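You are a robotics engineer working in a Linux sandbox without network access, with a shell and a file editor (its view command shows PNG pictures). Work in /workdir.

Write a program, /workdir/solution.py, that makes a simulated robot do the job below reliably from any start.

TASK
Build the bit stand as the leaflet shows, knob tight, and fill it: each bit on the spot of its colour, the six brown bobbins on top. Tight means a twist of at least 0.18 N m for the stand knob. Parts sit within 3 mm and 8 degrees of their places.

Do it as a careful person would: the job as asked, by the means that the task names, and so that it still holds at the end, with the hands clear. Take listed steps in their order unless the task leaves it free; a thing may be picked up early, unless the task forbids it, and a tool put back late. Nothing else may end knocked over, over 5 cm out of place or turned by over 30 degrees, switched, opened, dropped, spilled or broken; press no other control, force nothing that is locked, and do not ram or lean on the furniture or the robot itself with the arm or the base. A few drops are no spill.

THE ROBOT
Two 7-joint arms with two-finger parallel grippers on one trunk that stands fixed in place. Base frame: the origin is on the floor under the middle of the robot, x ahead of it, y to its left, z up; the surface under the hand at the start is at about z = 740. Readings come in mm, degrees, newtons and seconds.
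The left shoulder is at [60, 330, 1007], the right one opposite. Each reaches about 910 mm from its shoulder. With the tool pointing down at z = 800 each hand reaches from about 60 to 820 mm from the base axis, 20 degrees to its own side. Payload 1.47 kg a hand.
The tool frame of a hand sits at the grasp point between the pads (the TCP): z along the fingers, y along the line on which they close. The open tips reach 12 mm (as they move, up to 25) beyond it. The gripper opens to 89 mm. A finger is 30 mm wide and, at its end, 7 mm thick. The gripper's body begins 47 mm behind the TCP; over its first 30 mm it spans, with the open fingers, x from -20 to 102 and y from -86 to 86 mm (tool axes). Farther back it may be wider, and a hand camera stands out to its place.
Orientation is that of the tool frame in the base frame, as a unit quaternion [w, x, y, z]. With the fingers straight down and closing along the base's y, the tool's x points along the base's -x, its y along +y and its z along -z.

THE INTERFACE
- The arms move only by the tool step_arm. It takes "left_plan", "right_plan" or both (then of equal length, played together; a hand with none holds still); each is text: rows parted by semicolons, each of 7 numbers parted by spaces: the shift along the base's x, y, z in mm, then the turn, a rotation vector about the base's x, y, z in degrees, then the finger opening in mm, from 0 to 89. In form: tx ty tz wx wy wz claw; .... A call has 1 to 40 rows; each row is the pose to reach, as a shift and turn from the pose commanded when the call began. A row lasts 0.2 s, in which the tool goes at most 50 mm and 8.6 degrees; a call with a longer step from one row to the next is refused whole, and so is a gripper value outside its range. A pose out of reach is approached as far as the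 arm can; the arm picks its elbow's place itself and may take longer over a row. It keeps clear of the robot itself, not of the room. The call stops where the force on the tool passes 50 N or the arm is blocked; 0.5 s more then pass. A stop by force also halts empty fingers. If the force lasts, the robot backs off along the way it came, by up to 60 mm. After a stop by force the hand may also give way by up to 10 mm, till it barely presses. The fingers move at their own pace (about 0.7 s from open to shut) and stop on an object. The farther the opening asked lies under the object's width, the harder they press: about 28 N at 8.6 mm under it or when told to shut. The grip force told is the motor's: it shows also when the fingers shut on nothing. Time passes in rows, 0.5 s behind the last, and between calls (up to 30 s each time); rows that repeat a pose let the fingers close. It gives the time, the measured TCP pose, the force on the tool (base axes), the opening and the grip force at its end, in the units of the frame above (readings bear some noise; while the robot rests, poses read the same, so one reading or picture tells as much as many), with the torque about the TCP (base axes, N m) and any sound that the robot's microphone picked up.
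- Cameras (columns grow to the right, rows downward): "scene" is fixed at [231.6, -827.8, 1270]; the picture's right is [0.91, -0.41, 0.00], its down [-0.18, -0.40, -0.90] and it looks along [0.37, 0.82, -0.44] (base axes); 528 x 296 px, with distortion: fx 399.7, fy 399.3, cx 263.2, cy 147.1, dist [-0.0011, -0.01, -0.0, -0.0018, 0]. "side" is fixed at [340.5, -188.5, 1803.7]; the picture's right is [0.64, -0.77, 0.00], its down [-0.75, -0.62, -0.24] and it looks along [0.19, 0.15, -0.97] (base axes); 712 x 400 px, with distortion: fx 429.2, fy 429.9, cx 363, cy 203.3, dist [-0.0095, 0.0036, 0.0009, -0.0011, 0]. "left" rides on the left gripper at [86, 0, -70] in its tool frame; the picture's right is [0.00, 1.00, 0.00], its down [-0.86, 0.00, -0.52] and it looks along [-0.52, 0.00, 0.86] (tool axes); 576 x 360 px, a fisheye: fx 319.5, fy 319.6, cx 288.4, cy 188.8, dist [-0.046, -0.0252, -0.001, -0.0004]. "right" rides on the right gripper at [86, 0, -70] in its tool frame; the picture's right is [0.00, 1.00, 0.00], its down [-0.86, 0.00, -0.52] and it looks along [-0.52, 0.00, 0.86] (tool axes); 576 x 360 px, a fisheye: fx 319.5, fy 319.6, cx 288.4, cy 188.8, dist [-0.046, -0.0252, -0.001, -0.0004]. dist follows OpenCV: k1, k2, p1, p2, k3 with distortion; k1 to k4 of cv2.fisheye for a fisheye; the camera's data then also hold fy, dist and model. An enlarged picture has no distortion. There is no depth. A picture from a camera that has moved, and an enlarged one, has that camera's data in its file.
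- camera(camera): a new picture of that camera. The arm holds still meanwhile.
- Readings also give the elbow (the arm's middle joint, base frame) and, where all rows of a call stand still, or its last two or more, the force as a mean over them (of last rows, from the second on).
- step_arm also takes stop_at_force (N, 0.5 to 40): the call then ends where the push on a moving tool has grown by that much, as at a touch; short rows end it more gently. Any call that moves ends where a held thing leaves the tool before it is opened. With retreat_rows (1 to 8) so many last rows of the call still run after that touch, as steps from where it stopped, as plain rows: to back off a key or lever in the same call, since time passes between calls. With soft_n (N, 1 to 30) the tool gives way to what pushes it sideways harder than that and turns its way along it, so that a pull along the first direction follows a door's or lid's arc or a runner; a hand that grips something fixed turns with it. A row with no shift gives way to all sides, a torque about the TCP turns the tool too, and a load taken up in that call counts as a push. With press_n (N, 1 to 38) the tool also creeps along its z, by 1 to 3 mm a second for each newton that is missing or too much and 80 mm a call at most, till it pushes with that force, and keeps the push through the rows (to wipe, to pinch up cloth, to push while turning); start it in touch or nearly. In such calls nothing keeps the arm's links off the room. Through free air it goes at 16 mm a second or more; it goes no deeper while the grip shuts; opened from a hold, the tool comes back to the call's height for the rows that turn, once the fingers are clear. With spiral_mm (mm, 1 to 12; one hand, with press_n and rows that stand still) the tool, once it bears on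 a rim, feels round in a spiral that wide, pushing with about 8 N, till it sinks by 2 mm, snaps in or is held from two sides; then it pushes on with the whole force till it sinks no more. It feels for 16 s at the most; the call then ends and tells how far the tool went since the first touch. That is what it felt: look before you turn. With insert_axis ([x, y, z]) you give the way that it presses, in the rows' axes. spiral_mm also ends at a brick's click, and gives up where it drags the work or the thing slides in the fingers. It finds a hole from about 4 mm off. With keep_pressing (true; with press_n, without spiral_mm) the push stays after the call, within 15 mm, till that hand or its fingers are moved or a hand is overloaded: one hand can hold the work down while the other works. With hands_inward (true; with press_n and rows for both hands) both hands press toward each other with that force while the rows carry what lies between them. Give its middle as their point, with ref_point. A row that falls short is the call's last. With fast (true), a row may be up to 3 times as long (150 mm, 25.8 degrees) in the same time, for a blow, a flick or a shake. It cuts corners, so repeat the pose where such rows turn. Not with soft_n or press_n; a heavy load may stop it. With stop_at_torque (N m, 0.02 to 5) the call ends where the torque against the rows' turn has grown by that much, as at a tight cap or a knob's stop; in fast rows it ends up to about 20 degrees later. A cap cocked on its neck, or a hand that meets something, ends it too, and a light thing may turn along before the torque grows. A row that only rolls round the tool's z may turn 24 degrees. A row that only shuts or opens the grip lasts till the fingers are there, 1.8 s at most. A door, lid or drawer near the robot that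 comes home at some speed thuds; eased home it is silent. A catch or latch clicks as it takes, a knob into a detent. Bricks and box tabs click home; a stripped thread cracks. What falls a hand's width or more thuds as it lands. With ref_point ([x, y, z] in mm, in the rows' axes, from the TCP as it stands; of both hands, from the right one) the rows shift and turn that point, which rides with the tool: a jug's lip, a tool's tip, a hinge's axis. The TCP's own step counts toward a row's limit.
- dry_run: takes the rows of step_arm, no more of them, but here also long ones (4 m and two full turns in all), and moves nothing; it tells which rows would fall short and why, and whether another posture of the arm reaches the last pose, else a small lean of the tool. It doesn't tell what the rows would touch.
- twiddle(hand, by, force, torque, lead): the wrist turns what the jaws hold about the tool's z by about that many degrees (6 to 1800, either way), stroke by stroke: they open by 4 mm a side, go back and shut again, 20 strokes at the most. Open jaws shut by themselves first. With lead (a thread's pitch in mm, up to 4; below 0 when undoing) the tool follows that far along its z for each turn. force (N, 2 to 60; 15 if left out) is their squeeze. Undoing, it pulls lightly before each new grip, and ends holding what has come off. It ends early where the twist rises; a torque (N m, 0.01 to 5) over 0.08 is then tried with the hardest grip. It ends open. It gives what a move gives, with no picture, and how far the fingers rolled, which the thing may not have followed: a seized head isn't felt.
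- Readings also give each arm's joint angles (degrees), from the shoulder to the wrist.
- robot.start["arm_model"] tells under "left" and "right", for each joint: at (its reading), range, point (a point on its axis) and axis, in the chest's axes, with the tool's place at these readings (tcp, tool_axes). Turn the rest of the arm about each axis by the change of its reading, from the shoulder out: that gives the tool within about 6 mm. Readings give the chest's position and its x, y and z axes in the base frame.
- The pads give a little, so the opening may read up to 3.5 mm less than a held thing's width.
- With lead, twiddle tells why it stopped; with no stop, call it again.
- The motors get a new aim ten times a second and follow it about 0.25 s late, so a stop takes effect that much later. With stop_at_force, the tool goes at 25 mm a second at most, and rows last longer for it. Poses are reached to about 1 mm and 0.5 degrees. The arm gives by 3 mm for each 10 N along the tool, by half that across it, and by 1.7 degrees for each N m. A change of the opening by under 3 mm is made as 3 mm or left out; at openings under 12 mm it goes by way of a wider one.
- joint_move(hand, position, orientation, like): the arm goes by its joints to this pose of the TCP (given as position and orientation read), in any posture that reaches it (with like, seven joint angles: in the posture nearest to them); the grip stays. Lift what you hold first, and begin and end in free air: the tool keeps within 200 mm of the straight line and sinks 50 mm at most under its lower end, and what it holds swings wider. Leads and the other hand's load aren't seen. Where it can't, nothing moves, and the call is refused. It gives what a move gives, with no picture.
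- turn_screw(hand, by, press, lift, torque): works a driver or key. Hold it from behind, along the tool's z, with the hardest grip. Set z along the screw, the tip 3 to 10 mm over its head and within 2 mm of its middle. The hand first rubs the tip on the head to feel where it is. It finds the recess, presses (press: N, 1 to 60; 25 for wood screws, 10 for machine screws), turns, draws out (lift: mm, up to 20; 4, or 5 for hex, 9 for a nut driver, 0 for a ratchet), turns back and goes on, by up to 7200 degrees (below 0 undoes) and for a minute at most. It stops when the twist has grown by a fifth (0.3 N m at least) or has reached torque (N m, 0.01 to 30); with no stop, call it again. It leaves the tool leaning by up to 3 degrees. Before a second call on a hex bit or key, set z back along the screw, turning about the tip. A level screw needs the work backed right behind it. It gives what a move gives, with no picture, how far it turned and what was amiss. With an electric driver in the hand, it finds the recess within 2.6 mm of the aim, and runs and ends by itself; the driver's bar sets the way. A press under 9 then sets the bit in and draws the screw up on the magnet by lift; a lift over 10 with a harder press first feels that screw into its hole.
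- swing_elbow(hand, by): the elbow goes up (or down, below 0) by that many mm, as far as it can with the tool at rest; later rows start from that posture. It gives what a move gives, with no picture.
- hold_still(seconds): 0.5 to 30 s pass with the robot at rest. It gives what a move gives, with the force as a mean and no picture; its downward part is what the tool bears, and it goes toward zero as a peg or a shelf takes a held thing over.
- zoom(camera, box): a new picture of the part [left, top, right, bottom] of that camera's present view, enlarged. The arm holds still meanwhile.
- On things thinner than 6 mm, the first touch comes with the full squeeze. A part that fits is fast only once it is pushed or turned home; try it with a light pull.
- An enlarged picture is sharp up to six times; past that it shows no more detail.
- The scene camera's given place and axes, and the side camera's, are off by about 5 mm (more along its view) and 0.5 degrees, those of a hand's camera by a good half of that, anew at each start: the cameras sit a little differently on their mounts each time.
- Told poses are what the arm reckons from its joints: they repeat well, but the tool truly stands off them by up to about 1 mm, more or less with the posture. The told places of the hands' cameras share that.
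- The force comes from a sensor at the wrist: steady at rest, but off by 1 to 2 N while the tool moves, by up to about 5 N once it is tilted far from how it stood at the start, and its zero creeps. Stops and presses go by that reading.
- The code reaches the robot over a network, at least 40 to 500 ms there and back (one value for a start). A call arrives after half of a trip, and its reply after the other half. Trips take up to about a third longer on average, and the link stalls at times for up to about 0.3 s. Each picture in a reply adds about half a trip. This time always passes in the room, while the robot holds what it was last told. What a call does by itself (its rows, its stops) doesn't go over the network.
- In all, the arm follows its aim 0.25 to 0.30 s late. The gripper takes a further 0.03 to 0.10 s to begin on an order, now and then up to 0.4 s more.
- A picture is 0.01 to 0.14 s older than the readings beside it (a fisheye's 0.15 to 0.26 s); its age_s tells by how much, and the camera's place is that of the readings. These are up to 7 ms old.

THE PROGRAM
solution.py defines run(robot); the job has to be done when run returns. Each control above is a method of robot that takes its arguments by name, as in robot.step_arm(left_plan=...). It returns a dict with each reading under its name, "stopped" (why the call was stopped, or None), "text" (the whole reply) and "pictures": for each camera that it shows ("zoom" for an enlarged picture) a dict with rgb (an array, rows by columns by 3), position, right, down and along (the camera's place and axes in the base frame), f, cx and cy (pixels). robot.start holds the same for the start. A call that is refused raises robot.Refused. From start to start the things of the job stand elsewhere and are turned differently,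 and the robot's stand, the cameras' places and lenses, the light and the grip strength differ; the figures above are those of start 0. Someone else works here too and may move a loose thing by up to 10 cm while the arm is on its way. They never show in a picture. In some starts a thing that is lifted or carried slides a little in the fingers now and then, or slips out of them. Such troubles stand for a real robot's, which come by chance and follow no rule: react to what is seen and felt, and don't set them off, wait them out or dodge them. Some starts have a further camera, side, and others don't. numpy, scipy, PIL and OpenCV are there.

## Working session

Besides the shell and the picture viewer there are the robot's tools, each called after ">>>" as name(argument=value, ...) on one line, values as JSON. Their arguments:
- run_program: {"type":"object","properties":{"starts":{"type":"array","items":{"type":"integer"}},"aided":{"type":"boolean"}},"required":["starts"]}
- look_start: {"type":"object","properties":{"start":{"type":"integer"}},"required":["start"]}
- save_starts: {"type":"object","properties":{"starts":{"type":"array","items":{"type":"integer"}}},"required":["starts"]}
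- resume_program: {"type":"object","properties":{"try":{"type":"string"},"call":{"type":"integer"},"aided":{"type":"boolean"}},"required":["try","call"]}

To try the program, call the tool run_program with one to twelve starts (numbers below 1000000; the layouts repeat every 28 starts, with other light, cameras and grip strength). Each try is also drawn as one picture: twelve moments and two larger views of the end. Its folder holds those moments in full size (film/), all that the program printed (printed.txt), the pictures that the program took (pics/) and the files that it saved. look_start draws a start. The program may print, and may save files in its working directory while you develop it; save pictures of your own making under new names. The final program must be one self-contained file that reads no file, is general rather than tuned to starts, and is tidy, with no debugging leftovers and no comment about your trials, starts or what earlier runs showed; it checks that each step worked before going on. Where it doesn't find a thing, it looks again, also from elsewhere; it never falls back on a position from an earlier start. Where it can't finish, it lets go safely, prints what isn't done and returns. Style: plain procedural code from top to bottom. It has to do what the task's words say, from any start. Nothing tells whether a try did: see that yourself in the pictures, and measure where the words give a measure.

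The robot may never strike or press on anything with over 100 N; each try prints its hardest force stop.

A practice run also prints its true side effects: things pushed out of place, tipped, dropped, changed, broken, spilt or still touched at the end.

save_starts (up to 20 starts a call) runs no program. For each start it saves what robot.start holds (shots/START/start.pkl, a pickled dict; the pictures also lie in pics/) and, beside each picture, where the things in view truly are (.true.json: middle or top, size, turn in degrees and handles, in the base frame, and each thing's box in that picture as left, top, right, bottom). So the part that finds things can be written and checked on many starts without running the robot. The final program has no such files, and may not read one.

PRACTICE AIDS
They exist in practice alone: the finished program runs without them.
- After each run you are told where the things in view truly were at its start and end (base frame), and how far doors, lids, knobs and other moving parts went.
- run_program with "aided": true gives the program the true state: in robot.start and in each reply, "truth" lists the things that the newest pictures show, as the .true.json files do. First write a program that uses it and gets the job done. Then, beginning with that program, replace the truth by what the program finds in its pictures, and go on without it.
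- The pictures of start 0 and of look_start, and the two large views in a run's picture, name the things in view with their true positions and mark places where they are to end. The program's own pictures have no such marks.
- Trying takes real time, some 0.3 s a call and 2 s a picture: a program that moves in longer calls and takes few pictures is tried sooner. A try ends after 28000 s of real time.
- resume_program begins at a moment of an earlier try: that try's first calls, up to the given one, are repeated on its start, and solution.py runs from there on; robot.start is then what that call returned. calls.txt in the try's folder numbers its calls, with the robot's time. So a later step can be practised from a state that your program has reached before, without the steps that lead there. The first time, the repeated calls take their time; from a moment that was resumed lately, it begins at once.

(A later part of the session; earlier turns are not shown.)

>>> run_program(starts=[14,15,16,17,18,19,20,21,22,23,24,25])

```text
start 14: the program ran to its end; ended at 133 s after 73 calls; force stops 0; side effects: none; picture: runs/027_start14/film.png
truly, at the start (base frame, mm): bit stand base middle [620.0, -40.0, 809.0], turned -90.0 degrees; barrel stone middle [745.0, 143.0, 757.0], turned -108.0 degrees; bullet stone middle [783.0, 108.0, 746.0], turned -164.0 degrees; ball stone middle [635.0, 334.0, 753.0], turned 45.0 degrees; cup stone middle [763.0, -19.0, 754.0], turned -151.0 degrees; saucer stone middle [756.0, 41.0, 760.0], turned -130.0 degrees; felt cone middle [702.0, 332.0, 756.0], turned -57.0 degrees; rubber point middle [662.0, 119.0, 759.0], turned -91.0 degrees; bristle wheel middle [691.0, 268.0, 759.0], turned -166.0 degrees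; flap wheel middle [683.0, 224.0, 758.0], turned 76.0 degrees; buffing wheel middle [620.0, 80.0, 764.0], turned -120.0 degrees; turned spacer middle [491.0, -304.0, 764.0], turned -49.0 degrees; upper tier middle [555.0, -210.0, 778.0], turned -90.0 degrees; sanding bobbin middle [685.0, -251.0, 759.0], turned -92.0 degrees; sanding bobbin middle [759.0, -88.0, 755.0], turned -180.0 degrees; sanding bobbin middle [738.0, -324.0, 755.0], turned 22.0 degrees
truly, at the end (base frame, mm): bit stand base middle [620.0, -40.0, 809.0], turned -90.0 degrees; barrel stone middle [745.0, 143.0, 757.0], turned -108.0 degrees; bullet stone middle [783.0, 108.0, 746.0], turned -164.0 degrees; ball stone middle [635.0, 334.0, 753.0], turned 45.0 degrees; cup stone middle [763.0, -19.0, 754.0], turned -151.0 degrees; saucer stone middle [756.0, 41.0, 760.0], turned -130.0 degrees; felt cone middle [702.0, 332.0, 756.0], turned -57.0 degrees; rubber point middle [662.0, 119.0, 759.0], turned -91.0 degrees; bristle wheel middle [691.0, 268.0, 759.0], turned -166.0 degrees; flap wheel middle [683.0, 224.0, 758.0], turned 76.0 degrees; buffing wheel middle [620.0, 80.0, 764.0], turned -120.0 degrees; turned spacer middle [491.0, -304.0, 764.0], turned -49.0 degrees; upper tier middle [555.0, -210.0, 778.0], turned -90.0 degrees; sanding bobbin middle [685.0, -251.0, 759.0], turned -92.0 degrees; sanding bobbin middle [759.0, -88.0, 755.0], turned -180.0 degrees; sanding bobbin middle [738.0, -324.0, 755.0], turned 22.0 degrees

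start 15: the program ran to its end; ended at 280 s after 147 calls; force stops 0; side effects: none; picture: runs/027_start15/film.png
truly, at the start (base frame, mm): bit stand base middle [599.0, -41.0, 809.0], turned -163.0 degrees; barrel stone middle [537.0, 175.0, 757.0], turned -6.0 degrees; bullet stone middle [748.0, -3.0, 755.0], turned -50.0 degrees; ball stone middle [685.0, 302.0, 754.0], turned 122.0 degrees; cup stone middle [731.0, 97.0, 754.0], turned -54.0 degrees; saucer stone middle [676.0, 159.0, 760.0], turned 165.0 degrees; felt cone middle [601.0, 298.0, 756.0], turned 60.0 degrees; rubber point middle [557.0, 109.0, 755.0], turned 153.0 degrees; bristle wheel middle [565.0, 261.0, 759.0], turned -125.0 degrees; flap wheel middle [709.0, 259.0, 758.0], turned 130.0 degrees; buffing wheel middle [734.0, 141.0, 760.0], turned -19.0 degrees; turned spacer middle [470.0, -314.0, 764.0], turned -90.0 degrees; upper tier middle [555.0, -210.0, 778.0], turned -90.0 degrees; sanding bobbin middle [756.0, -200.0, 755.0], turned -2.0 degrees; sanding bobbin middle [654.0, -207.0, 759.0], turned 157.0 degrees; sanding bobbin middle [607.0, -278.0, 755.0], turned -4.0 degrees
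truly, at the end (base frame, mm): bit stand base middle [599.0, -41.0, 809.0], turned -163.0 degrees; barrel stone middle [537.0, 175.0, 757.0], turned -6.0 degrees; bullet stone middle [748.0, -3.0, 755.0], turned -50.0 degrees; ball stone middle [685.0, 302.0, 754.0], turned 122.0 degrees; cup stone middle [731.0, 97.0, 754.0], turned -54.0 degrees; saucer stone middle [676.0, 159.0, 760.0], turned 165.0 degrees; felt cone middle [601.0, 298.0, 756.0], turned 60.0 degrees; rubber point middle [557.0, 109.0, 755.0], turned 153.0 degrees; bristle wheel middle [565.0, 261.0, 759.0], turned -125.0 degrees; flap wheel middle [709.0, 259.0, 758.0], turned 130.0 degrees; buffing wheel middle [734.0, 141.0, 760.0], turned -19.0 degrees; turned spacer middle [470.0, -314.0, 764.0], turned -90.0 degrees; upper tier middle [555.0, -210.0, 778.0], turned -90.0 degrees; sanding bobbin middle [781.0, -163.0, 746.0], turned 0.0 degrees; sanding bobbin middle [654.0, -207.0, 759.0], turned 157.0 degrees; sanding bobbin middle [607.0, -278.0, 755.0], turned -4.0 degrees

start 16: the program ran to its end; ended at 720 s after 321 calls; force stops 0; side effects: none; picture: runs/027_start16/film.png
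truly, at the start (base frame, mm): bit stand base middle [620.0, -40.0, 809.0], turned -90.0 degrees; barrel stone middle [735.0, 116.0, 757.0], turned 140.0 degrees; bullet stone middle [730.0, 35.0, 755.0], turned 39.0 degrees; ball stone middle [679.0, 218.0, 754.0], turned 139.0 degrees; cup stone middle [569.0, -168.0, 754.0], turned 91.0 degrees; saucer stone middle [666.0, 163.0, 760.0], turned 136.0 degrees; felt cone middle [734.0, 297.0, 756.0], turned 166.0 degrees; rubber point middle [685.0, 86.0, 755.0], turned -52.0 degrees; bristle wheel middle [636.0, 347.0, 761.0], turned -86.0 degrees; flap wheel middle [754.0, 207.0, 758.0], turned 133.0 degrees; buffing wheel middle [733.0, 160.0, 760.0], turned 95.0 degrees; turned spacer middle [548.0, -269.0, 764.0], turned 28.0 degrees; upper tier middle [454.0, -70.0, 776.0], turned -72.0 degrees; sanding bobbin middle [743.0, -144.0, 755.0], turned -44.0 degrees; sanding bobbin middle [592.0, -217.0, 755.0], turned -115.0 degrees; sanding bobbin middle [601.0, -270.0, 755.0], turned 41.0 degrees
truly, at the end (base frame, mm): bit stand base middle [620.0, -40.0, 809.0], turned -90.0 degrees; barrel stone middle [735.0, 116.0, 757.0], turned 140.0 degrees; bullet stone middle [730.0, 35.0, 755.0], turned 39.0 degrees; ball stone middle [679.0, 218.0, 754.0], turned 139.0 degrees; cup stone middle [569.0, -168.0, 754.0], turned 91.0 degrees; saucer stone middle [666.0, 163.0, 760.0], turned 136.0 degrees; felt cone middle [734.0, 297.0, 756.0], turned 166.0 degrees; rubber point middle [685.0, 86.0, 755.0], turned -52.0 degrees; bristle wheel middle [636.0, 347.0, 761.0], turned -86.0 degrees; flap wheel middle [754.0, 207.0, 758.0], turned 133.0 degrees; buffing wheel middle [733.0, 160.0, 760.0], turned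 95.0 degrees; turned spacer middle [620.0, -39.0, 785.0], turned 14.0 degrees; upper tier middle [409.0, -46.0, 766.0], turned 112.0 degrees; sanding bobbin middle [743.0, -144.0, 755.0], turned -44.0 degrees; sanding bobbin middle [592.0, -217.0, 755.0], turned -115.0 degrees; sanding bobbin middle [601.0, -270.0, 755.0], turned 41.0 degrees

start 17: the program ran to its end; ended at 475 s after 225 calls; force stops 0; side effects: none; picture: runs/027_start17/film.png
truly, at the start (base frame, mm): bit stand base middle [620.0, -40.0, 809.0], turned -90.0 degrees; barrel stone middle [747.0, -14.0, 757.0], turned 29.0 degrees; bullet stone middle [556.0, 105.0, 755.0], turned -58.0 degrees; ball stone middle [579.0, 230.0, 757.0], turned 155.0 degrees; cup stone middle [638.0, 142.0, 758.0], turned -162.0 degrees; saucer stone middle [756.0, 160.0, 760.0], turned -162.0 degrees; felt cone middle [683.0, 186.0, 756.0], turned 60.0 degrees; rubber point middle [747.0, 73.0, 755.0], turned -33.0 degrees; bristle wheel middle [662.0, 296.0, 763.0], turned -15.0 degrees; flap wheel middle [746.0, 248.0, 758.0], turned -40.0 degrees; buffing wheel middle [689.0, 82.0, 760.0], turned 110.0 degrees; turned spacer middle [478.0, -232.0, 764.0], turned 40.0 degrees; upper tier middle [451.0, -59.0, 776.0], turned 21.0 degrees; sanding bobbin middle [730.0, 107.0, 755.0], turned 168.0 degrees; sanding bobbin middle [635.0, -151.0, 755.0], turned -39.0 degrees; sanding bobbin middle [683.0, -445.0, 746.0], turned -89.0 degrees
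truly, at the end (base frame, mm): bit stand base middle [620.0, -40.0, 809.0], turned -90.0 degrees; barrel stone middle [554.0, -40.0, 791.0], turned 106.0 degrees; bullet stone middle [556.0, 105.0, 755.0], turned -58.0 degrees; ball stone middle [579.0, 230.0, 757.0], turned 154.0 degrees; cup stone middle [638.0, 142.0, 758.0], turned -162.0 degrees; saucer stone middle [756.0, 160.0, 760.0], turned -162.0 degrees; felt cone middle [683.0, 186.0, 756.0], turned 60.0 degrees; rubber point middle [747.0, 73.0, 755.0], turned -33.0 degrees; bristle wheel middle [662.0, 296.0, 763.0], turned -15.0 degrees; flap wheel middle [746.0, 248.0, 758.0], turned -40.0 degrees; buffing wheel middle [689.0, 82.0, 760.0], turned 110.0 degrees; turned spacer middle [478.0, -232.0, 764.0], turned 40.0 degrees; upper tier middle [451.0, -59.0, 776.0], turned 21.0 degrees; sanding bobbin middle [730.0, 107.0, 755.0], turned 168.0 degrees; sanding bobbin middle [635.0, -151.0, 755.0], turned -39.0 degrees; sanding bobbin middle [683.0, -445.0, 746.0], turned -89.0 degrees

start 18: the program ran to its end; ended at 744 s after 401 calls; force stops 0; side effects: none; picture: runs/027_start18/film.png
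truly, at the start (base frame, mm): bit stand base middle [620.0, -40.0, 809.0], turned -90.0 degrees; barrel stone middle [758.0, 105.0, 757.0], turned 87.0 degrees; bullet stone middle [720.0, 122.0, 755.0], turned -35.0 degrees; ball stone middle [661.0, 231.0, 756.0], turned 89.0 degrees; cup stone middle [696.0, 184.0, 754.0], turned -169.0 degrees; saucer stone middle [736.0, 180.0, 760.0], turned -131.0 degrees; felt cone middle [657.0, 328.0, 756.0], turned 146.0 degrees; rubber point middle [592.0, 138.0, 776.0], turned -90.0 degrees; bristle wheel middle [566.0, 317.0, 759.0], turned -58.0 degrees; flap wheel middle [720.0, 334.0, 758.0], turned 106.0 degrees; buffing wheel middle [659.0, 140.0, 764.0], turned -26.0 degrees; turned spacer middle [560.0, -310.0, 764.0], turned -90.0 degrees; upper tier middle [499.0, -211.0, 778.0], turned -104.0 degrees; sanding bobbin middle [743.0, -261.0, 755.0], turned -40.0 degrees; sanding bobbin middle [756.0, -46.0, 755.0], turned 144.0 degrees; sanding bobbin middle [691.0, -330.0, 755.0], turned -17.0 degrees
truly, at the end (base frame, mm): bit stand base middle [620.0, -40.0, 809.0], turned -90.0 degrees; barrel stone middle [373.0, 12.0, 748.0], turned 130.0 degrees; bullet stone middle [720.0, 122.0, 755.0], turned -35.0 degrees; ball stone middle [661.0, 233.0, 756.0], turned 90.0 degrees; cup stone middle [696.0, 184.0, 754.0], turned -169.0 degrees; saucer stone middle [736.0, 180.0, 760.0], turned -131.0 degrees; felt cone middle [783.0, -89.0, 748.0], turned 148.0 degrees; rubber point middle [592.0, 138.0, 776.0], turned -90.0 degrees; bristle wheel middle [566.0, 317.0, 759.0], turned -58.0 degrees; flap wheel middle [720.0, 334.0, 758.0], turned 106.0 degrees; buffing wheel middle [659.0, 140.0, 764.0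], turned -26.0 degrees; turned spacer middle [560.0, -310.0, 764.0], turned -90.0 degrees; upper tier middle [499.0, -211.0, 778.0], turned -104.0 degrees; sanding bobbin middle [743.0, -261.0, 755.0], turned -40.0 degrees; sanding bobbin middle [392.0, -171.0, 746.0], turned -150.0 degrees; sanding bobbin middle [691.0, -330.0, 755.0], turned -17.0 degrees

start 19: the program ran to its end; ended at 439 s after 214 calls; force stops 0; side effects: none; picture: runs/027_start19/film.png
truly, at the start (base frame, mm): bit stand base middle [620.0, 60.0, 809.0], turned -90.0 degrees; barrel stone middle [689.0, 276.0, 757.0], turned -55.0 degrees; bullet stone middle [617.0, 275.0, 759.0], turned 51.0 degrees; ball stone middle [740.0, 343.0, 754.0], turned 48.0 degrees; cup stone middle [763.0, 45.0, 754.0], turned -130.0 degrees; saucer stone middle [729.0, 226.0, 760.0], turned -92.0 degrees; felt cone middle [703.0, 412.0, 756.0], turned -106.0 degrees; rubber point middle [730.0, 266.0, 755.0], turned -38.0 degrees; bristle wheel middle [567.0, 378.0, 759.0], turned 173.0 degrees; flap wheel middle [650.0, 432.0, 758.0], turned -59.0 degrees; buffing wheel middle [752.0, -13.0, 760.0], turned 129.0 degrees; turned spacer middle [449.0, -136.0, 759.0], turned -143.0 degrees; upper tier middle [555.0, -110.0, 778.0], turned -90.0 degrees; sanding bobbin middle [759.0, -122.0, 755.0], turned 86.0 degrees; sanding bobbin middle [746.0, 168.0, 755.0], turned 130.0 degrees; sanding bobbin middle [656.0, -295.0, 755.0], turned -95.0 degrees
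truly, at the end (base frame, mm): bit stand base middle [620.0, 60.0, 809.0], turned -90.0 degrees; barrel stone middle [689.0, 276.0, 757.0], turned -55.0 degrees; bullet stone middle [617.0, 275.0, 759.0], turned 51.0 degrees; ball stone middle [740.0, 343.0, 754.0], turned 48.0 degrees; cup stone middle [763.0, 44.0, 754.0], turned -129.0 degrees; saucer stone middle [729.0, 226.0, 760.0], turned -92.0 degrees; felt cone middle [703.0, 412.0, 756.0], turned -106.0 degrees; rubber point middle [730.0, 266.0, 755.0], turned -38.0 degrees; bristle wheel middle [567.0, 378.0, 759.0], turned 173.0 degrees; flap wheel middle [600.0, 123.0, 791.0], turned -12.0 degrees; buffing wheel middle [728.0, -31.0, 756.0], turned 129.0 degrees; turned spacer middle [449.0, -136.0, 759.0], turned -143.0 degrees; upper tier middle [555.0, -110.0, 778.0], turned -90.0 degrees; sanding bobbin middle [373.0, 36.0, 746.0], turned 70.0 degrees; sanding bobbin middle [746.0, 168.0, 755.0], turned 130.0 degrees; sanding bobbin middle [656.0, -295.0, 755.0], turned -95.0 degrees

start 20: the program ran to its end; ended at 493 s after 233 calls; force stops 0; side effects: none; picture: runs/027_start20/film.png
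truly, at the start (base frame, mm): bit stand base middle [620.0, -40.0, 809.0], turned -90.0 degrees; barrel stone middle [718.0, 87.0, 757.0], turned 35.0 degrees; bullet stone middle [726.0, 169.0, 755.0], turned -123.0 degrees; ball stone middle [687.0, 297.0, 754.0], turned 148.0 degrees; cup stone middle [740.0, -134.0, 754.0], turned -88.0 degrees; saucer stone middle [586.0, 107.0, 764.0], turned 89.0 degrees; felt cone middle [697.0, 340.0, 756.0], turned 50.0 degrees; rubber point middle [741.0, 9.0, 755.0], turned -47.0 degrees; bristle wheel middle [625.0, 328.0, 759.0], turned -30.0 degrees; flap wheel middle [728.0, 266.0, 758.0], turned -97.0 degrees; buffing wheel middle [702.0, 134.0, 760.0], turned -159.0 degrees; turned spacer middle [545.0, -297.0, 764.0], turned -138.0 degrees; upper tier middle [458.0, -116.0, 777.0], turned 0.0 degrees; sanding bobbin middle [623.0, -155.0, 755.0], turned 167.0 degrees; sanding bobbin middle [760.0, -181.0, 755.0], turned 120.0 degrees; sanding bobbin middle [738.0, -286.0, 755.0], turned -103.0 degrees
truly, at the end (base frame, mm): bit stand base middle [620.0, -40.0, 809.0], turned -90.0 degrees; barrel stone middle [718.0, 87.0, 757.0], turned 35.0 degrees; bullet stone middle [726.0, 169.0, 755.0], turned -123.0 degrees; ball stone middle [600.0, -103.0, 792.0], turned 89.0 degrees; cup stone middle [740.0, -134.0, 754.0], turned -88.0 degrees; saucer stone middle [586.0, 107.0, 764.0], turned 89.0 degrees; felt cone middle [697.0, 340.0, 756.0], turned 50.0 degrees; rubber point middle [741.0, 9.0, 755.0], turned -47.0 degrees; bristle wheel middle [625.0, 328.0, 759.0], turned -30.0 degrees; flap wheel middle [728.0, 266.0, 758.0], turned -97.0 degrees; buffing wheel middle [702.0, 134.0, 760.0], turned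 -159.0 degrees; turned spacer middle [545.0, -297.0, 764.0], turned -138.0 degrees; upper tier middle [458.0, -116.0, 777.0], turned 0.0 degrees; sanding bobbin middle [623.0, -155.0, 755.0], turned 167.0 degrees; sanding bobbin middle [760.0, -181.0, 755.0], turned 120.0 degrees; sanding bobbin middle [735.0, -310.0, 755.0], turned 84.0 degrees

start 21: the program ran to its end; ended at 321 s after 180 calls; force stops 0; side effects: none; picture: runs/027_start21/film.png
truly, at the start (base frame, mm): bit stand base middle [670.0, -40.0, 809.0], turned -90.0 degrees; barrel stone middle [794.0, 126.0, 757.0], turned -30.0 degrees; bullet stone middle [609.0, 155.0, 755.0], turned -126.0 degrees; ball stone middle [650.0, 280.0, 756.0], turned 178.0 degrees; cup stone middle [680.0, 154.0, 758.0], turned -112.0 degrees; saucer stone middle [747.0, 152.0, 760.0], turned -123.0 degrees; felt cone middle [736.0, 379.0, 747.0], turned -46.0 degrees; rubber point middle [694.0, 87.0, 759.0], turned 62.0 degrees; bristle wheel middle [640.0, 242.0, 763.0], turned 123.0 degrees; flap wheel middle [744.0, 269.0, 758.0], turned 164.0 degrees; buffing wheel middle [807.0, -60.0, 760.0], turned -70.0 degrees; turned spacer middle [586.0, -319.0, 764.0], turned -10.0 degrees; upper tier middle [605.0, -210.0, 778.0], turned -90.0 degrees; sanding bobbin middle [726.0, -240.0, 759.0], turned 16.0 degrees; sanding bobbin middle [814.0, -228.0, 755.0], turned 132.0 degrees; sanding bobbin middle [778.0, -298.0, 755.0], turned -60.0 degrees
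truly, at the end (base frame, mm): bit stand base middle [670.0, -40.0, 809.0], turned -90.0 degrees; barrel stone middle [794.0, 126.0, 757.0], turned -30.0 degrees; bullet stone middle [609.0, 155.0, 755.0], turned -126.0 degrees; ball stone middle [649.0, 280.0, 756.0], turned 180.0 degrees; cup stone middle [680.0, 154.0, 758.0], turned -112.0 degrees; saucer stone middle [747.0, 152.0, 760.0], turned -123.0 degrees; felt cone middle [736.0, 379.0, 747.0], turned -46.0 degrees; rubber point middle [694.0, 87.0, 759.0], turned 62.0 degrees; bristle wheel middle [640.0, 242.0, 763.0], turned 123.0 degrees; flap wheel middle [744.0, 269.0, 758.0], turned 164.0 degrees; buffing wheel middle [807.0, -60.0, 760.0], turned -70.0 degrees; turned spacer middle [670.0, -40.0, 785.0], turned -172.0 degrees; upper tier middle [670.0, -39.0, 829.0], turned 89.0 degrees; sanding bobbin middle [726.0, -240.0, 759.0], turned 16.0 degrees; sanding bobbin middle [814.0, -228.0, 755.0], turned 132.0 degrees; sanding bobbin middle [778.0, -298.0, 755.0], turned -60.0 degrees

start 22: the program ran to its end; ended at 395 s after 212 calls; force stops 0; side effects: none; picture: runs/027_start22/film.png
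truly, at the start (base frame, mm): bit stand base middle [620.0, -40.0, 809.0], turned -90.0 degrees; barrel stone middle [615.0, 170.0, 761.0], turned 1.0 degrees; bullet stone middle [646.0, 172.0, 759.0], turned -99.0 degrees; ball stone middle [628.0, 294.0, 756.0], turned -155.0 degrees; cup stone middle [609.0, -232.0, 754.0], turned 16.0 degrees; saucer stone middle [744.0, 138.0, 760.0], turned -70.0 degrees; felt cone middle [693.0, 299.0, 756.0], turned 61.0 degrees; rubber point middle [752.0, -87.0, 755.0], turned 90.0 degrees; bristle wheel middle [722.0, 191.0, 759.0], turned 93.0 degrees; flap wheel middle [711.0, 223.0, 758.0], turned 60.0 degrees; buffing wheel middle [689.0, 105.0, 760.0], turned 160.0 degrees; turned spacer middle [560.0, -310.0, 764.0], turned -90.0 degrees; upper tier middle [472.0, -209.0, 778.0], turned 80.0 degrees; sanding bobbin middle [739.0, -28.0, 755.0], turned -128.0 degrees; sanding bobbin middle [767.0, 25.0, 755.0], turned -96.0 degrees; sanding bobbin middle [678.0, -270.0, 759.0], turned 179.0 degrees
truly, at the end (base frame, mm): bit stand base middle [620.0, -40.0, 809.0], turned -90.0 degrees; barrel stone middle [615.0, 170.0, 761.0], turned 1.0 degrees; bullet stone middle [646.0, 172.0, 759.0], turned -99.0 degrees; ball stone middle [628.0, 294.0, 756.0], turned -155.0 degrees; cup stone middle [609.0, -231.0, 754.0], turned 16.0 degrees; saucer stone middle [744.0, 138.0, 760.0], turned -70.0 degrees; felt cone middle [693.0, 299.0, 756.0], turned 61.0 degrees; rubber point middle [752.0, -87.0, 755.0], turned 90.0 degrees; bristle wheel middle [722.0, 191.0, 759.0], turned 93.0 degrees; flap wheel middle [711.0, 223.0, 758.0], turned 60.0 degrees; buffing wheel middle [689.0, 105.0, 760.0], turned 160.0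 degrees; turned spacer middle [620.0, -39.0, 785.0], turned 22.0 degrees; upper tier middle [620.0, -39.0, 829.0], turned -150.0 degrees; sanding bobbin middle [739.0, -28.0, 755.0], turned -128.0 degrees; sanding bobbin middle [767.0, 25.0, 755.0], turned -96.0 degrees; sanding bobbin middle [678.0, -270.0, 759.0], turned 179.0 degrees

start 23: the program ran to its end; ended at 440 s after 217 calls; force stops 0; side effects: none; picture: runs/027_start23/film.png
truly, at the start (base frame, mm): bit stand base middle [613.0, 66.0, 809.0], turned -179.0 degrees; barrel stone middle [633.0, 243.0, 761.0], turned 133.0 degrees; bullet stone middle [807.0, 233.0, 755.0], turned -158.0 degrees; ball stone middle [723.0, 398.0, 754.0], turned 123.0 degrees; cup stone middle [696.0, 188.0, 758.0], turned 80.0 degrees; saucer stone middle [800.0, 24.0, 760.0], turned 88.0 degrees; felt cone middle [625.0, 411.0, 756.0], turned -175.0 degrees; rubber point middle [730.0, 228.0, 755.0], turned 94.0 degrees; bristle wheel middle [681.0, 419.0, 759.0], turned 86.0 degrees; flap wheel middle [697.0, 318.0, 774.0], turned 63.0 degrees; buffing wheel middle [795.0, 171.0, 760.0], turned -73.0 degrees; turned spacer middle [610.0, -210.0, 764.0], turned -90.0 degrees; upper tier middle [579.0, -122.0, 778.0], turned 150.0 degrees; sanding bobbin middle [652.0, -65.0, 755.0], turned -1.0 degrees; sanding bobbin middle [805.0, -135.0, 755.0], turned -21.0 degrees; sanding bobbin middle [749.0, -200.0, 755.0], turned 74.0 degrees
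truly, at the end (base frame, mm): bit stand base middle [613.0, 66.0, 809.0], turned -179.0 degrees; barrel stone middle [633.0, 243.0, 761.0], turned 133.0 degrees; bullet stone middle [807.0, 233.0, 755.0], turned -158.0 degrees; ball stone middle [723.0, 398.0, 754.0], turned 123.0 degrees; cup stone middle [696.0, 187.0, 758.0], turned 80.0 degrees; saucer stone middle [800.0, 24.0, 760.0], turned 88.0 degrees; felt cone middle [625.0, 411.0, 756.0], turned -175.0 degrees; rubber point middle [730.0, 228.0, 755.0], turned 94.0 degrees; bristle wheel middle [681.0, 419.0, 759.0], turned 86.0 degrees; flap wheel middle [697.0, 318.0, 774.0], turned 63.0 degrees; buffing wheel middle [795.0, 171.0, 760.0], turned -73.0 degrees; turned spacer middle [613.0, 66.0, 785.0], turned 179.0 degrees; upper tier middle [613.0, 66.0, 829.0], turned -60.0 degrees; sanding bobbin middle [652.0, -65.0, 755.0], turned -1.0 degrees; sanding bobbin middle [806.0, -135.0, 755.0], turned -21.0 degrees; sanding bobbin middle [749.0, -200.0, 755.0], turned 74.0 degrees

start 24: the program ran to its end; ended at 350 s after 182 calls; force stops 0; side effects: none; picture: runs/027_start24/film.png
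truly, at the start (base frame, mm): bit stand base middle [620.0, -40.0, 809.0], turned -90.0 degrees; barrel stone middle [747.0, 116.0, 757.0], turned 147.0 degrees; bullet stone middle [735.0, -67.0, 755.0], turned 22.0 degrees; ball stone middle [647.0, 307.0, 754.0], turned 70.0 degrees; cup stone middle [654.0, 102.0, 757.0], turned -111.0 degrees; saucer stone middle [739.0, 176.0, 760.0], turned 42.0 degrees; felt cone middle [685.0, 236.0, 756.0], turned -92.0 degrees; rubber point middle [690.0, 165.0, 755.0], turned -173.0 degrees; bristle wheel middle [690.0, 200.0, 759.0], turned -90.0 degrees; flap wheel middle [627.0, 207.0, 762.0], turned 44.0 degrees; buffing wheel middle [563.0, 161.0, 760.0], turned -28.0 degrees; turned spacer middle [451.0, -266.0, 759.0], turned -140.0 degrees; upper tier middle [555.0, -210.0, 778.0], turned -90.0 degrees; sanding bobbin middle [741.0, -188.0, 755.0], turned 140.0 degrees; sanding bobbin middle [753.0, -222.0, 755.0], turned 159.0 degrees; sanding bobbin middle [765.0, -362.0, 755.0], turned -103.0 degrees
truly, at the end (base frame, mm): bit stand base middle [620.0, -40.0, 809.0], turned -90.0 degrees; barrel stone middle [747.0, 116.0, 757.0], turned 147.0 degrees; bullet stone middle [735.0, -67.0, 755.0], turned 22.0 degrees; ball stone middle [647.0, 307.0, 754.0], turned 70.0 degrees; cup stone middle [654.0, 102.0, 757.0], turned -111.0 degrees; saucer stone middle [739.0, 176.0, 760.0], turned 42.0 degrees; felt cone middle [685.0, 236.0, 756.0], turned -92.0 degrees; rubber point middle [690.0, 165.0, 755.0], turned -173.0 degrees; bristle wheel middle [690.0, 200.0, 759.0], turned -90.0 degrees; flap wheel middle [627.0, 207.0, 762.0], turned 44.0 degrees; buffing wheel middle [563.0, 161.0, 760.0],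 turned -28.0 degrees; turned spacer middle [620.0, -40.0, 785.0], turned -122.0 degrees; upper tier middle [620.0, -40.0, 829.0], turned -90.0 degrees; sanding bobbin middle [741.0, -188.0, 755.0], turned 140.0 degrees; sanding bobbin middle [753.0, -222.0, 755.0], turned 159.0 degrees; sanding bobbin middle [765.0, -362.0, 755.0], turned -103.0 degrees

start 25: the program ran to its end; ended at 431 s after 210 calls; force stops 0; side effects: none; picture: runs/027_start25/film.png
truly, at the start (base frame, mm): bit stand base middle [604.0, -42.0, 809.0], turned -13.0 degrees; barrel stone middle [728.0, 145.0, 757.0], turned -143.0 degrees; bullet stone middle [760.0, -1.0, 755.0], turned -111.0 degrees; ball stone middle [603.0, 230.0, 758.0], turned 70.0 degrees; cup stone middle [633.0, 163.0, 758.0], turned 37.0 degrees; saucer stone middle [756.0, -105.0, 760.0], turned -17.0 degrees; felt cone middle [717.0, 282.0, 756.0], turned 10.0 degrees; rubber point middle [556.0, 167.0, 755.0], turned 145.0 degrees; bristle wheel middle [663.0, 337.0, 759.0], turned -89.0 degrees; flap wheel middle [567.0, 201.0, 762.0], turned 76.0 degrees; buffing wheel middle [758.0, 90.0, 760.0], turned 2.0 degrees; turned spacer middle [540.0, -307.0, 764.0], turned -149.0 degrees; upper tier middle [555.0, -210.0, 778.0], turned -90.0 degrees; sanding bobbin middle [672.0, -230.0, 759.0], turned 124.0 degrees; sanding bobbin middle [757.0, -184.0, 755.0], turned -141.0 degrees; sanding bobbin middle [637.0, -285.0, 755.0], turned 50.0 degrees
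truly, at the end (base frame, mm): bit stand base middle [600.0, -46.0, 809.0], turned -12.0 degrees; barrel stone middle [728.0, 145.0, 757.0], turned -143.0 degrees; bullet stone middle [760.0, -1.0, 755.0], turned -111.0 degrees; ball stone middle [603.0, 230.0, 758.0], turned 70.0 degrees; cup stone middle [633.0, 163.0, 758.0], turned 37.0 degrees; saucer stone middle [756.0, -105.0, 760.0], turned -17.0 degrees; felt cone middle [717.0, 282.0, 756.0], turned 10.0 degrees; rubber point middle [556.0, 167.0, 755.0], turned 145.0 degrees; bristle wheel middle [663.0, 337.0, 759.0], turned -89.0 degrees; flap wheel middle [567.0, 201.0, 762.0], turned 76.0 degrees; buffing wheel middle [758.0, 90.0, 760.0], turned 2.0 degrees; turned spacer middle [600.0, -46.0, 785.0], turned -48.0 degrees; upper tier middle [600.0, -46.0, 829.0], turned -133.0 degrees; sanding bobbin middle [672.0, -230.0, 759.0], turned 124.0 degrees; sanding bobbin middle [757.0, -184.0, 755.0], turned -141.0 degrees; sanding bobbin middle [637.0, -285.0, 755.0], turned 50.0 degrees
```

```bash
cd /workdir; for s in 14 15 16 17 18 19 20; do echo "#### $s"; grep -v "^ *#\|^ *fit \|^ *grip\|^ *seat\|^ *stock\|^ *cal\|^ *tip\|^ *beside" runs/027_start$s/log.txt | cut -c1-220 | tail -32; done
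```

```text
#### 14
gutter 775.2488823944193 [796.78 -66.31 740.14]
Traceback (most recent call last):
  File "/workdir/trial.py", line 145, in run
    try: (MAIN[0] or M.run)(robot)
         ~~~~~~~~~~~~~~~~~~^^^^^^^
  File "/workdir/main.py", line 2273, in run
    do_jobs()
    ~~~~~~~^^
  File "/workdir/trial.py", line 124, in do_jobs
    lay(part,tuple(map(np.array,zip(*rows))),M.CARRYING_LEANS,6); job=M.job_of(kind)
    ~~~^^^^^^^^^^^^^^^^^^^^^^^^^^^^^^^^^^^^^^^^^^^^^^^^^^^^^^^^^
  File "/workdir/trial.py", line 103, in lay
    _,hand,grip,p,R,q,Q=best
    ^^^^^^^^^^^^^^^^^^^
TypeError: cannot unpack non-iterable NoneType object

END calls 73 real 202 cpu 24
#### 15
    try: return w0(job)
                ~~^^^^^
  File "/workdir/main.py", line 2199, in work_on
    return make_room(part)
  File "/workdir/main.py", line 2182, in make_room
    raise Setback(f"the {part.kind} part is hemmed in")
main.Setback: the brown part is hemmed in

During handling of the above exception, another exception occurred:

Traceback (most recent call last):
  File "/workdir/trial.py", line 145, in run
    try: (MAIN[0] or M.run)(robot)
         ~~~~~~~~~~~~~~~~~~^^^^^^^
  File "/workdir/main.py", line 2273, in run
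    do_jobs()
    ~~~~~~~^^
  File "/workdir/trial.py", line 131, in do_jobs
    M.work_on=w; M.pursue(job); M.work_on=p0
                 ~~~~~~~~^^^^^
  File "/workdir/main.py", line 2246, in pursue
    attempt(let_go)
    ~~~~~~~^^^^^^^^
  File "/workdir/main.py", line 2222, in attempt
    action(*arguments)
    ~~~~~~^^^^^^^^^^^^
  File "/workdir/trial.py", line 90, in let_go
    if count[0]>=OPT.get('setbacks',12): raise Cut('too many setbacks')
                                         ^^^^^^^^^^^^^^^^^^^^^^^^^^^^^^
dev.Cut: too many setbacks

END calls 147 real 420 cpu 57
#### 16
    return p0(job)
  File "/workdir/trial.py", line 63, in work_on
    try: return w0(job)
                ~~^^^^^
  File "/workdir/main.py", line 2192, in work_on
    part = part or locate(job.kind)
                   ~~~~~~^^^^^^^^^^
  File "/workdir/main.py", line 1200, in locate
    take_stock(overview(places, world.chance.normal(0, scatter, 2)))
               ~~~~~~~~^^^^^^^^^^^^^^^^^^^^^^^^^^^^^^^^^^^^^^^^^^^^
  File "/workdir/main.py", line 1036, in overview
    views.append(peer(hand_for_view(target), target, 285))
                 ~~~~^^^^^^^^^^^^^^^^^^^^^^^^^^^^^^^^^^^^
  File "/workdir/main.py", line 1012, in peer
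    travel(hand, p[i], R[i])
    ~~~~~~^^^^^^^^^^^^^^^^^^
  File "/workdir/main.py", line 321, in travel
    joint_move(hand, above(hand, p, R), R)
    ~~~~~~~~~~^^^^^^^^^^^^^^^^^^^^^^^^^^^^
  File "/workdir/main.py", line 287, in joint_move
    swing(hand, joints[0], p, R)
    ~~~~~^^^^^^^^^^^^^^^^^^^^^^^
  File "/workdir/main.py", line 270, in swing
    reply = command("joint_move", hand=hand, position=position, orientation=[w, x, y, z], like=goal.tolist())
  File "/workdir/main.py", line 201, in command
    reply = getattr(rig.robot, name)(**arguments)
  File "/workdir/dev.py", line 14, in g
    if t>s.deadline: raise Cut('time')
                     ^^^^^^^^^^^^^^^^^
dev.Cut: time

END calls 322 real 1000 cpu 235
#### 17
   plan_shove 1.5s [left, [777.85  -5.94 770.88], z[ 0.33 -0.24 -0.91], [ 0.03 98.    0.  ]]
=== pink bit call 120 t239 real 333 cpu 40
   plan_fitting 3.2s <kind=pink p=[783.92 106.87 746.8 ] R=[-0.1  -0.99  0.01] score=0.76> [[left, right], None]
   plan_shifting 3.7s None
   plan_shove 6.3s [left, [777.45  70.68 770.88], z[ 0.33 -0.24 -0.91], [ 0.03 98.    0.  ]]
=== pink bit call 133 t277 real 396 cpu 46
   plan_fitting 0.8s <kind=pink p=[783.92 183.37 747.08] R=[-0.1  -0.99  0.05] score=0.74> [[left, right], None]
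   plan_shifting 1.0s None
   plan_shove 4.2s [left, [777.45 147.19 770.88], z[ 0.33 -0.24 -0.91], [ 0.01 26.    0.  ]]
=== pink bit call 146 t310 real 436 cpu 52
   plan_fitting 0.6s <kind=pink p=[784.14 188.4  747.19] R=[-0.1  -0.99  0.07] score=0.70> [[left, right], None]
   plan_shifting 0.6s None
   plan_shove 4.9s [left, [779.66 152.19 770.88], z[ 0.33 -0.24 -0.91], [ 0.03 98.    0.  ]]
=== pink bit call 159 t347 real 479 cpu 59
   plan_fitting 0.5s <kind=pink p=[791.15 264.21 746.96] R=[-0.12 -0.99 -0.03] score=0.67> [[left, right], None]
   plan_shifting 1.1s [left, <kind=pink p=[36.   0.  18.5] R=[1. 0. 0.] lean=-90 touch=[ -0.  -0. -27.]>, [793.04 299.61 766.49], z[ 0.13  0.02 -0.99]]
=== pink bit call 184 t403 real 539 cpu 63
   plan_fitting 0.7s <kind=pink p=[385.27  48.44 750.26] R=[0.77 0.63 0.01] score=0.69> [[left, right], [left, <kind=pink p=[-9.  0. 14.] R=[-0.57  0.   -0.82] lean=35 touch=[0. 0. 0.]>, [389.99  52.32 765.74], z[-0.63 -
      sunk [1.36 0.02 7.52]
      sunk [ 1.02  0.3  12.26]
Traceback (most recent call last):
  File "/workdir/trial.py", line 145, in run
    try: (MAIN[0] or M.run)(robot)
         ~~~~~~~~~~~~~~~~~~^^^^^^^
  File "/workdir/main.py", line 2273, in run
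    do_jobs()
    ~~~~~~~^^
  File "/workdir/trial.py", line 132, in do_jobs
    raise Cut('test over: done=%s'%job.done)
dev.Cut: test over: done=True

END calls 225 real 632 cpu 67
#### 18
    return p0(job)
  File "/workdir/trial.py", line 63, in work_on
    try: return w0(job)
                ~~^^^^^
  File "/workdir/main.py", line 2192, in work_on
    part = part or locate(job.kind)
                   ~~~~~~^^^^^^^^^^
  File "/workdir/main.py", line 1187, in locate
    for part in take_stock(stereo(guess.p - 10 * flat(guess.R[:, 2]), 150)):
                           ~~~~~~^^^^^^^^^^^^^^^^^^^^^^^^^^^^^^^^^^^^^^^^^
  File "/workdir/main.py", line 1044, in stereo
    return [peer(hand, target, span, aside + world.chance.normal(0, 25 * world.doubt), 25) for aside in (-70, 70)]
            ~~~~^^^^^^^^^^^^^^^^^^^^^^^^^^^^^^^^^^^^^^^^^^^^^^^^^^^^^^^^^^^^^^^^^^^^^^^^^^
  File "/workdir/main.py", line 1012, in peer
    travel(hand, p[i], R[i])
    ~~~~~~^^^^^^^^^^^^^^^^^^
  File "/workdir/main.py", line 321, in travel
    joint_move(hand, above(hand, p, R), R)
    ~~~~~~~~~~^^^^^^^^^^^^^^^^^^^^^^^^^^^^
  File "/workdir/main.py", line 287, in joint_move
    swing(hand, joints[0], p, R)
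    ~~~~~^^^^^^^^^^^^^^^^^^^^^^^
  File "/workdir/main.py", line 270, in swing
    reply = command("joint_move", hand=hand, position=position, orientation=[w, x, y, z], like=goal.tolist())
  File "/workdir/main.py", line 201, in command
    reply = getattr(rig.robot, name)(**arguments)
  File "/workdir/dev.py", line 14, in g
    if t>s.deadline: raise Cut('time')
                     ^^^^^^^^^^^^^^^^^
dev.Cut: time

END calls 402 real 1000 cpu 160
#### 19
=== red bit call 91 t168 real 252 cpu 26
   plan_fitting 0.6s <kind=red p=[786.62 -67.34 750.33] R=[0.22 0.98 0.01] score=0.80> [[left, right], None]
   plan_shifting 1.0s None
   plan_shove 0.4s None
   plan_shifting 0.5s [right, <kind=brown p=[ 6.  0. 21.] R=[-0.97  0.    0.26] lean=105 touch=[0. 0. 0.]>, [ 772.72 -121.91  777.57], z[ 0.26 -0.02 -0.96]]
=== red bit call 123 t238 real 321 cpu 35
   plan_fitting 1.2s <kind=red p=[786.46 -67.33 750.33] R=[0.22 0.98 0.  ] score=0.80> [[left, right], None]
   plan_shifting 1.2s None
   plan_shove 1.7s [right, [780.02 -30.58 772.32], z[ 0.33  0.24 -0.91], [ -0.07 -98.     0.  ]]
=== red bit call 136 t273 real 363 cpu 40
   plan_fitting 1.9s <kind=red p=[ 789.11 -140.94  750.34] R=[-0.07  1.    0.01] score=0.80> [[left, right], None]
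   plan_shifting 3.0s None
   plan_shove 14.8s [right, [ 780.67 -105.48  772.32], z[ 0.33  0.24 -0.91], [ -0.07 -98.     0.  ]]
=== red bit call 149 t312 real 425 cpu 47
   plan_fitting 0.5s <kind=red p=[ 791.35 -215.96  750.32] R=[-0.08  1.    0.  ] score=0.77> [[left, right], None]
   plan_shifting 0.9s [right, <kind=red p=[26.08  0.   26.99] R=[0.97 0.   0.26] lean=-105 touch=[ -0.  -0. -27.]>, [ 791.26 -248.3   769.36], z[ 0.11  0.27 -0.96]]
=== red bit call 174 t366 real 488 cpu 50
   plan_fitting 1.6s <kind=red p=[ 382.65 -208.34  750.31] R=[-0.49  0.87 -0.  ] score=0.78> [[left, right], [left, <kind=red p=[-9.  0. 17.] R=[-0.42  0.   -0.91] lean=25 touch=[0. 0. 0.]>, [ 376.93 -198.23  765.64], z[
      sunk [-0.2  -0.17  9.15]
      sunk [-0.53  0.27 12.77]
Traceback (most recent call last):
  File "/workdir/trial.py", line 145, in run
    try: (MAIN[0] or M.run)(robot)
         ~~~~~~~~~~~~~~~~~~^^^^^^^
  File "/workdir/main.py", line 2273, in run
    do_jobs()
    ~~~~~~~^^
  File "/workdir/trial.py", line 132, in do_jobs
    raise Cut('test over: done=%s'%job.done)
dev.Cut: test over: done=True

END calls 214 real 581 cpu 55
#### 20
=== blue bit call 123 t249 real 363 cpu 46
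   plan_fitting 2.1s <kind=blue p=[788.32 161.88 747.98] R=[-0.25  0.94  0.22] score=0.75> [[right, left], None]
   plan_shifting 2.6s None
   plan_shove 6.7s [left, [779.91 124.78 771.04], z[ 0.33 -0.24 -0.91], [-0.06 38.    0.  ]]
=== blue bit call 136 t284 real 415 cpu 53
   plan_fitting 0.5s <kind=blue p=[788.77 167.12 748.46] R=[-0.25  0.94  0.23] score=0.76> [[right, left], None]
   plan_shifting 1.2s None
   plan_shove 3.3s [left, [780.37 130.03 771.04], z[ 0.33 -0.24 -0.91], [-0.05 32.    0.  ]]
=== blue bit call 149 t318 real 452 cpu 60
   plan_fitting 0.9s <kind=blue p=[790.42 176.69 747.15] R=[-0.22  0.95  0.19] score=0.77> [[right, left], None]
   plan_shifting 1.2s None
   plan_shove 3.7s [left, [769.82 143.24 771.97], z[ 0.49 -0.35 -0.8 ], [ 9.78 36.72  0.  ]]
=== blue bit call 162 t353 real 488 cpu 67
   plan_fitting 0.7s <kind=blue p=[797.35 193.44 750.71] R=[0.01 0.95 0.3 ] score=0.69> [[right, left], [left, <kind=blue p=[-11.   0.  20.] R=[-0.57  0.   -0.82] lean=35 touch=[0. 0. 0.]>, [792.06 197.21 772.59], z[ 0.1
   plan_fitting 0.5s <kind=blue p=[797.39 193.89 746.79] R=[0.02 0.99 0.15] score=0.69> [[right, left], None]
   plan_shifting 0.8s [left, <kind=blue p=[-11.   0.  21.] R=[-0.71  0.   -0.71] lean=45 touch=[0. 0. 0.]>, [794.5  197.55 770.03], z[ 0.08 -0.59 -0.8 ]]
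=== blue bit call 193 t420 real 554 cpu 72
   plan_fitting 0.9s <kind=blue p=[384.66  18.41 747.14] R=[0.75 0.63 0.19] score=0.79> [[right, left], [left, <kind=blue p=[-11.   0.  17.] R=[-0.34  0.   -0.94] lean=20 touch=[0. 0. 0.]>, [391.44  24.07 765.36], z[-0.6
      sunk [ 0.6 -0.3  9. ]
      sunk [-0.57  0.32 13.29]
Traceback (most recent call last):
  File "/workdir/trial.py", line 145, in run
    try: (MAIN[0] or M.run)(robot)
         ~~~~~~~~~~~~~~~~~~^^^^^^^
  File "/workdir/main.py", line 2273, in run
    do_jobs()
    ~~~~~~~^^
  File "/workdir/trial.py", line 132, in do_jobs
    raise Cut('test over: done=%s'%job.done)
dev.Cut: test over: done=True

END calls 233 real 635 cpu 76
```

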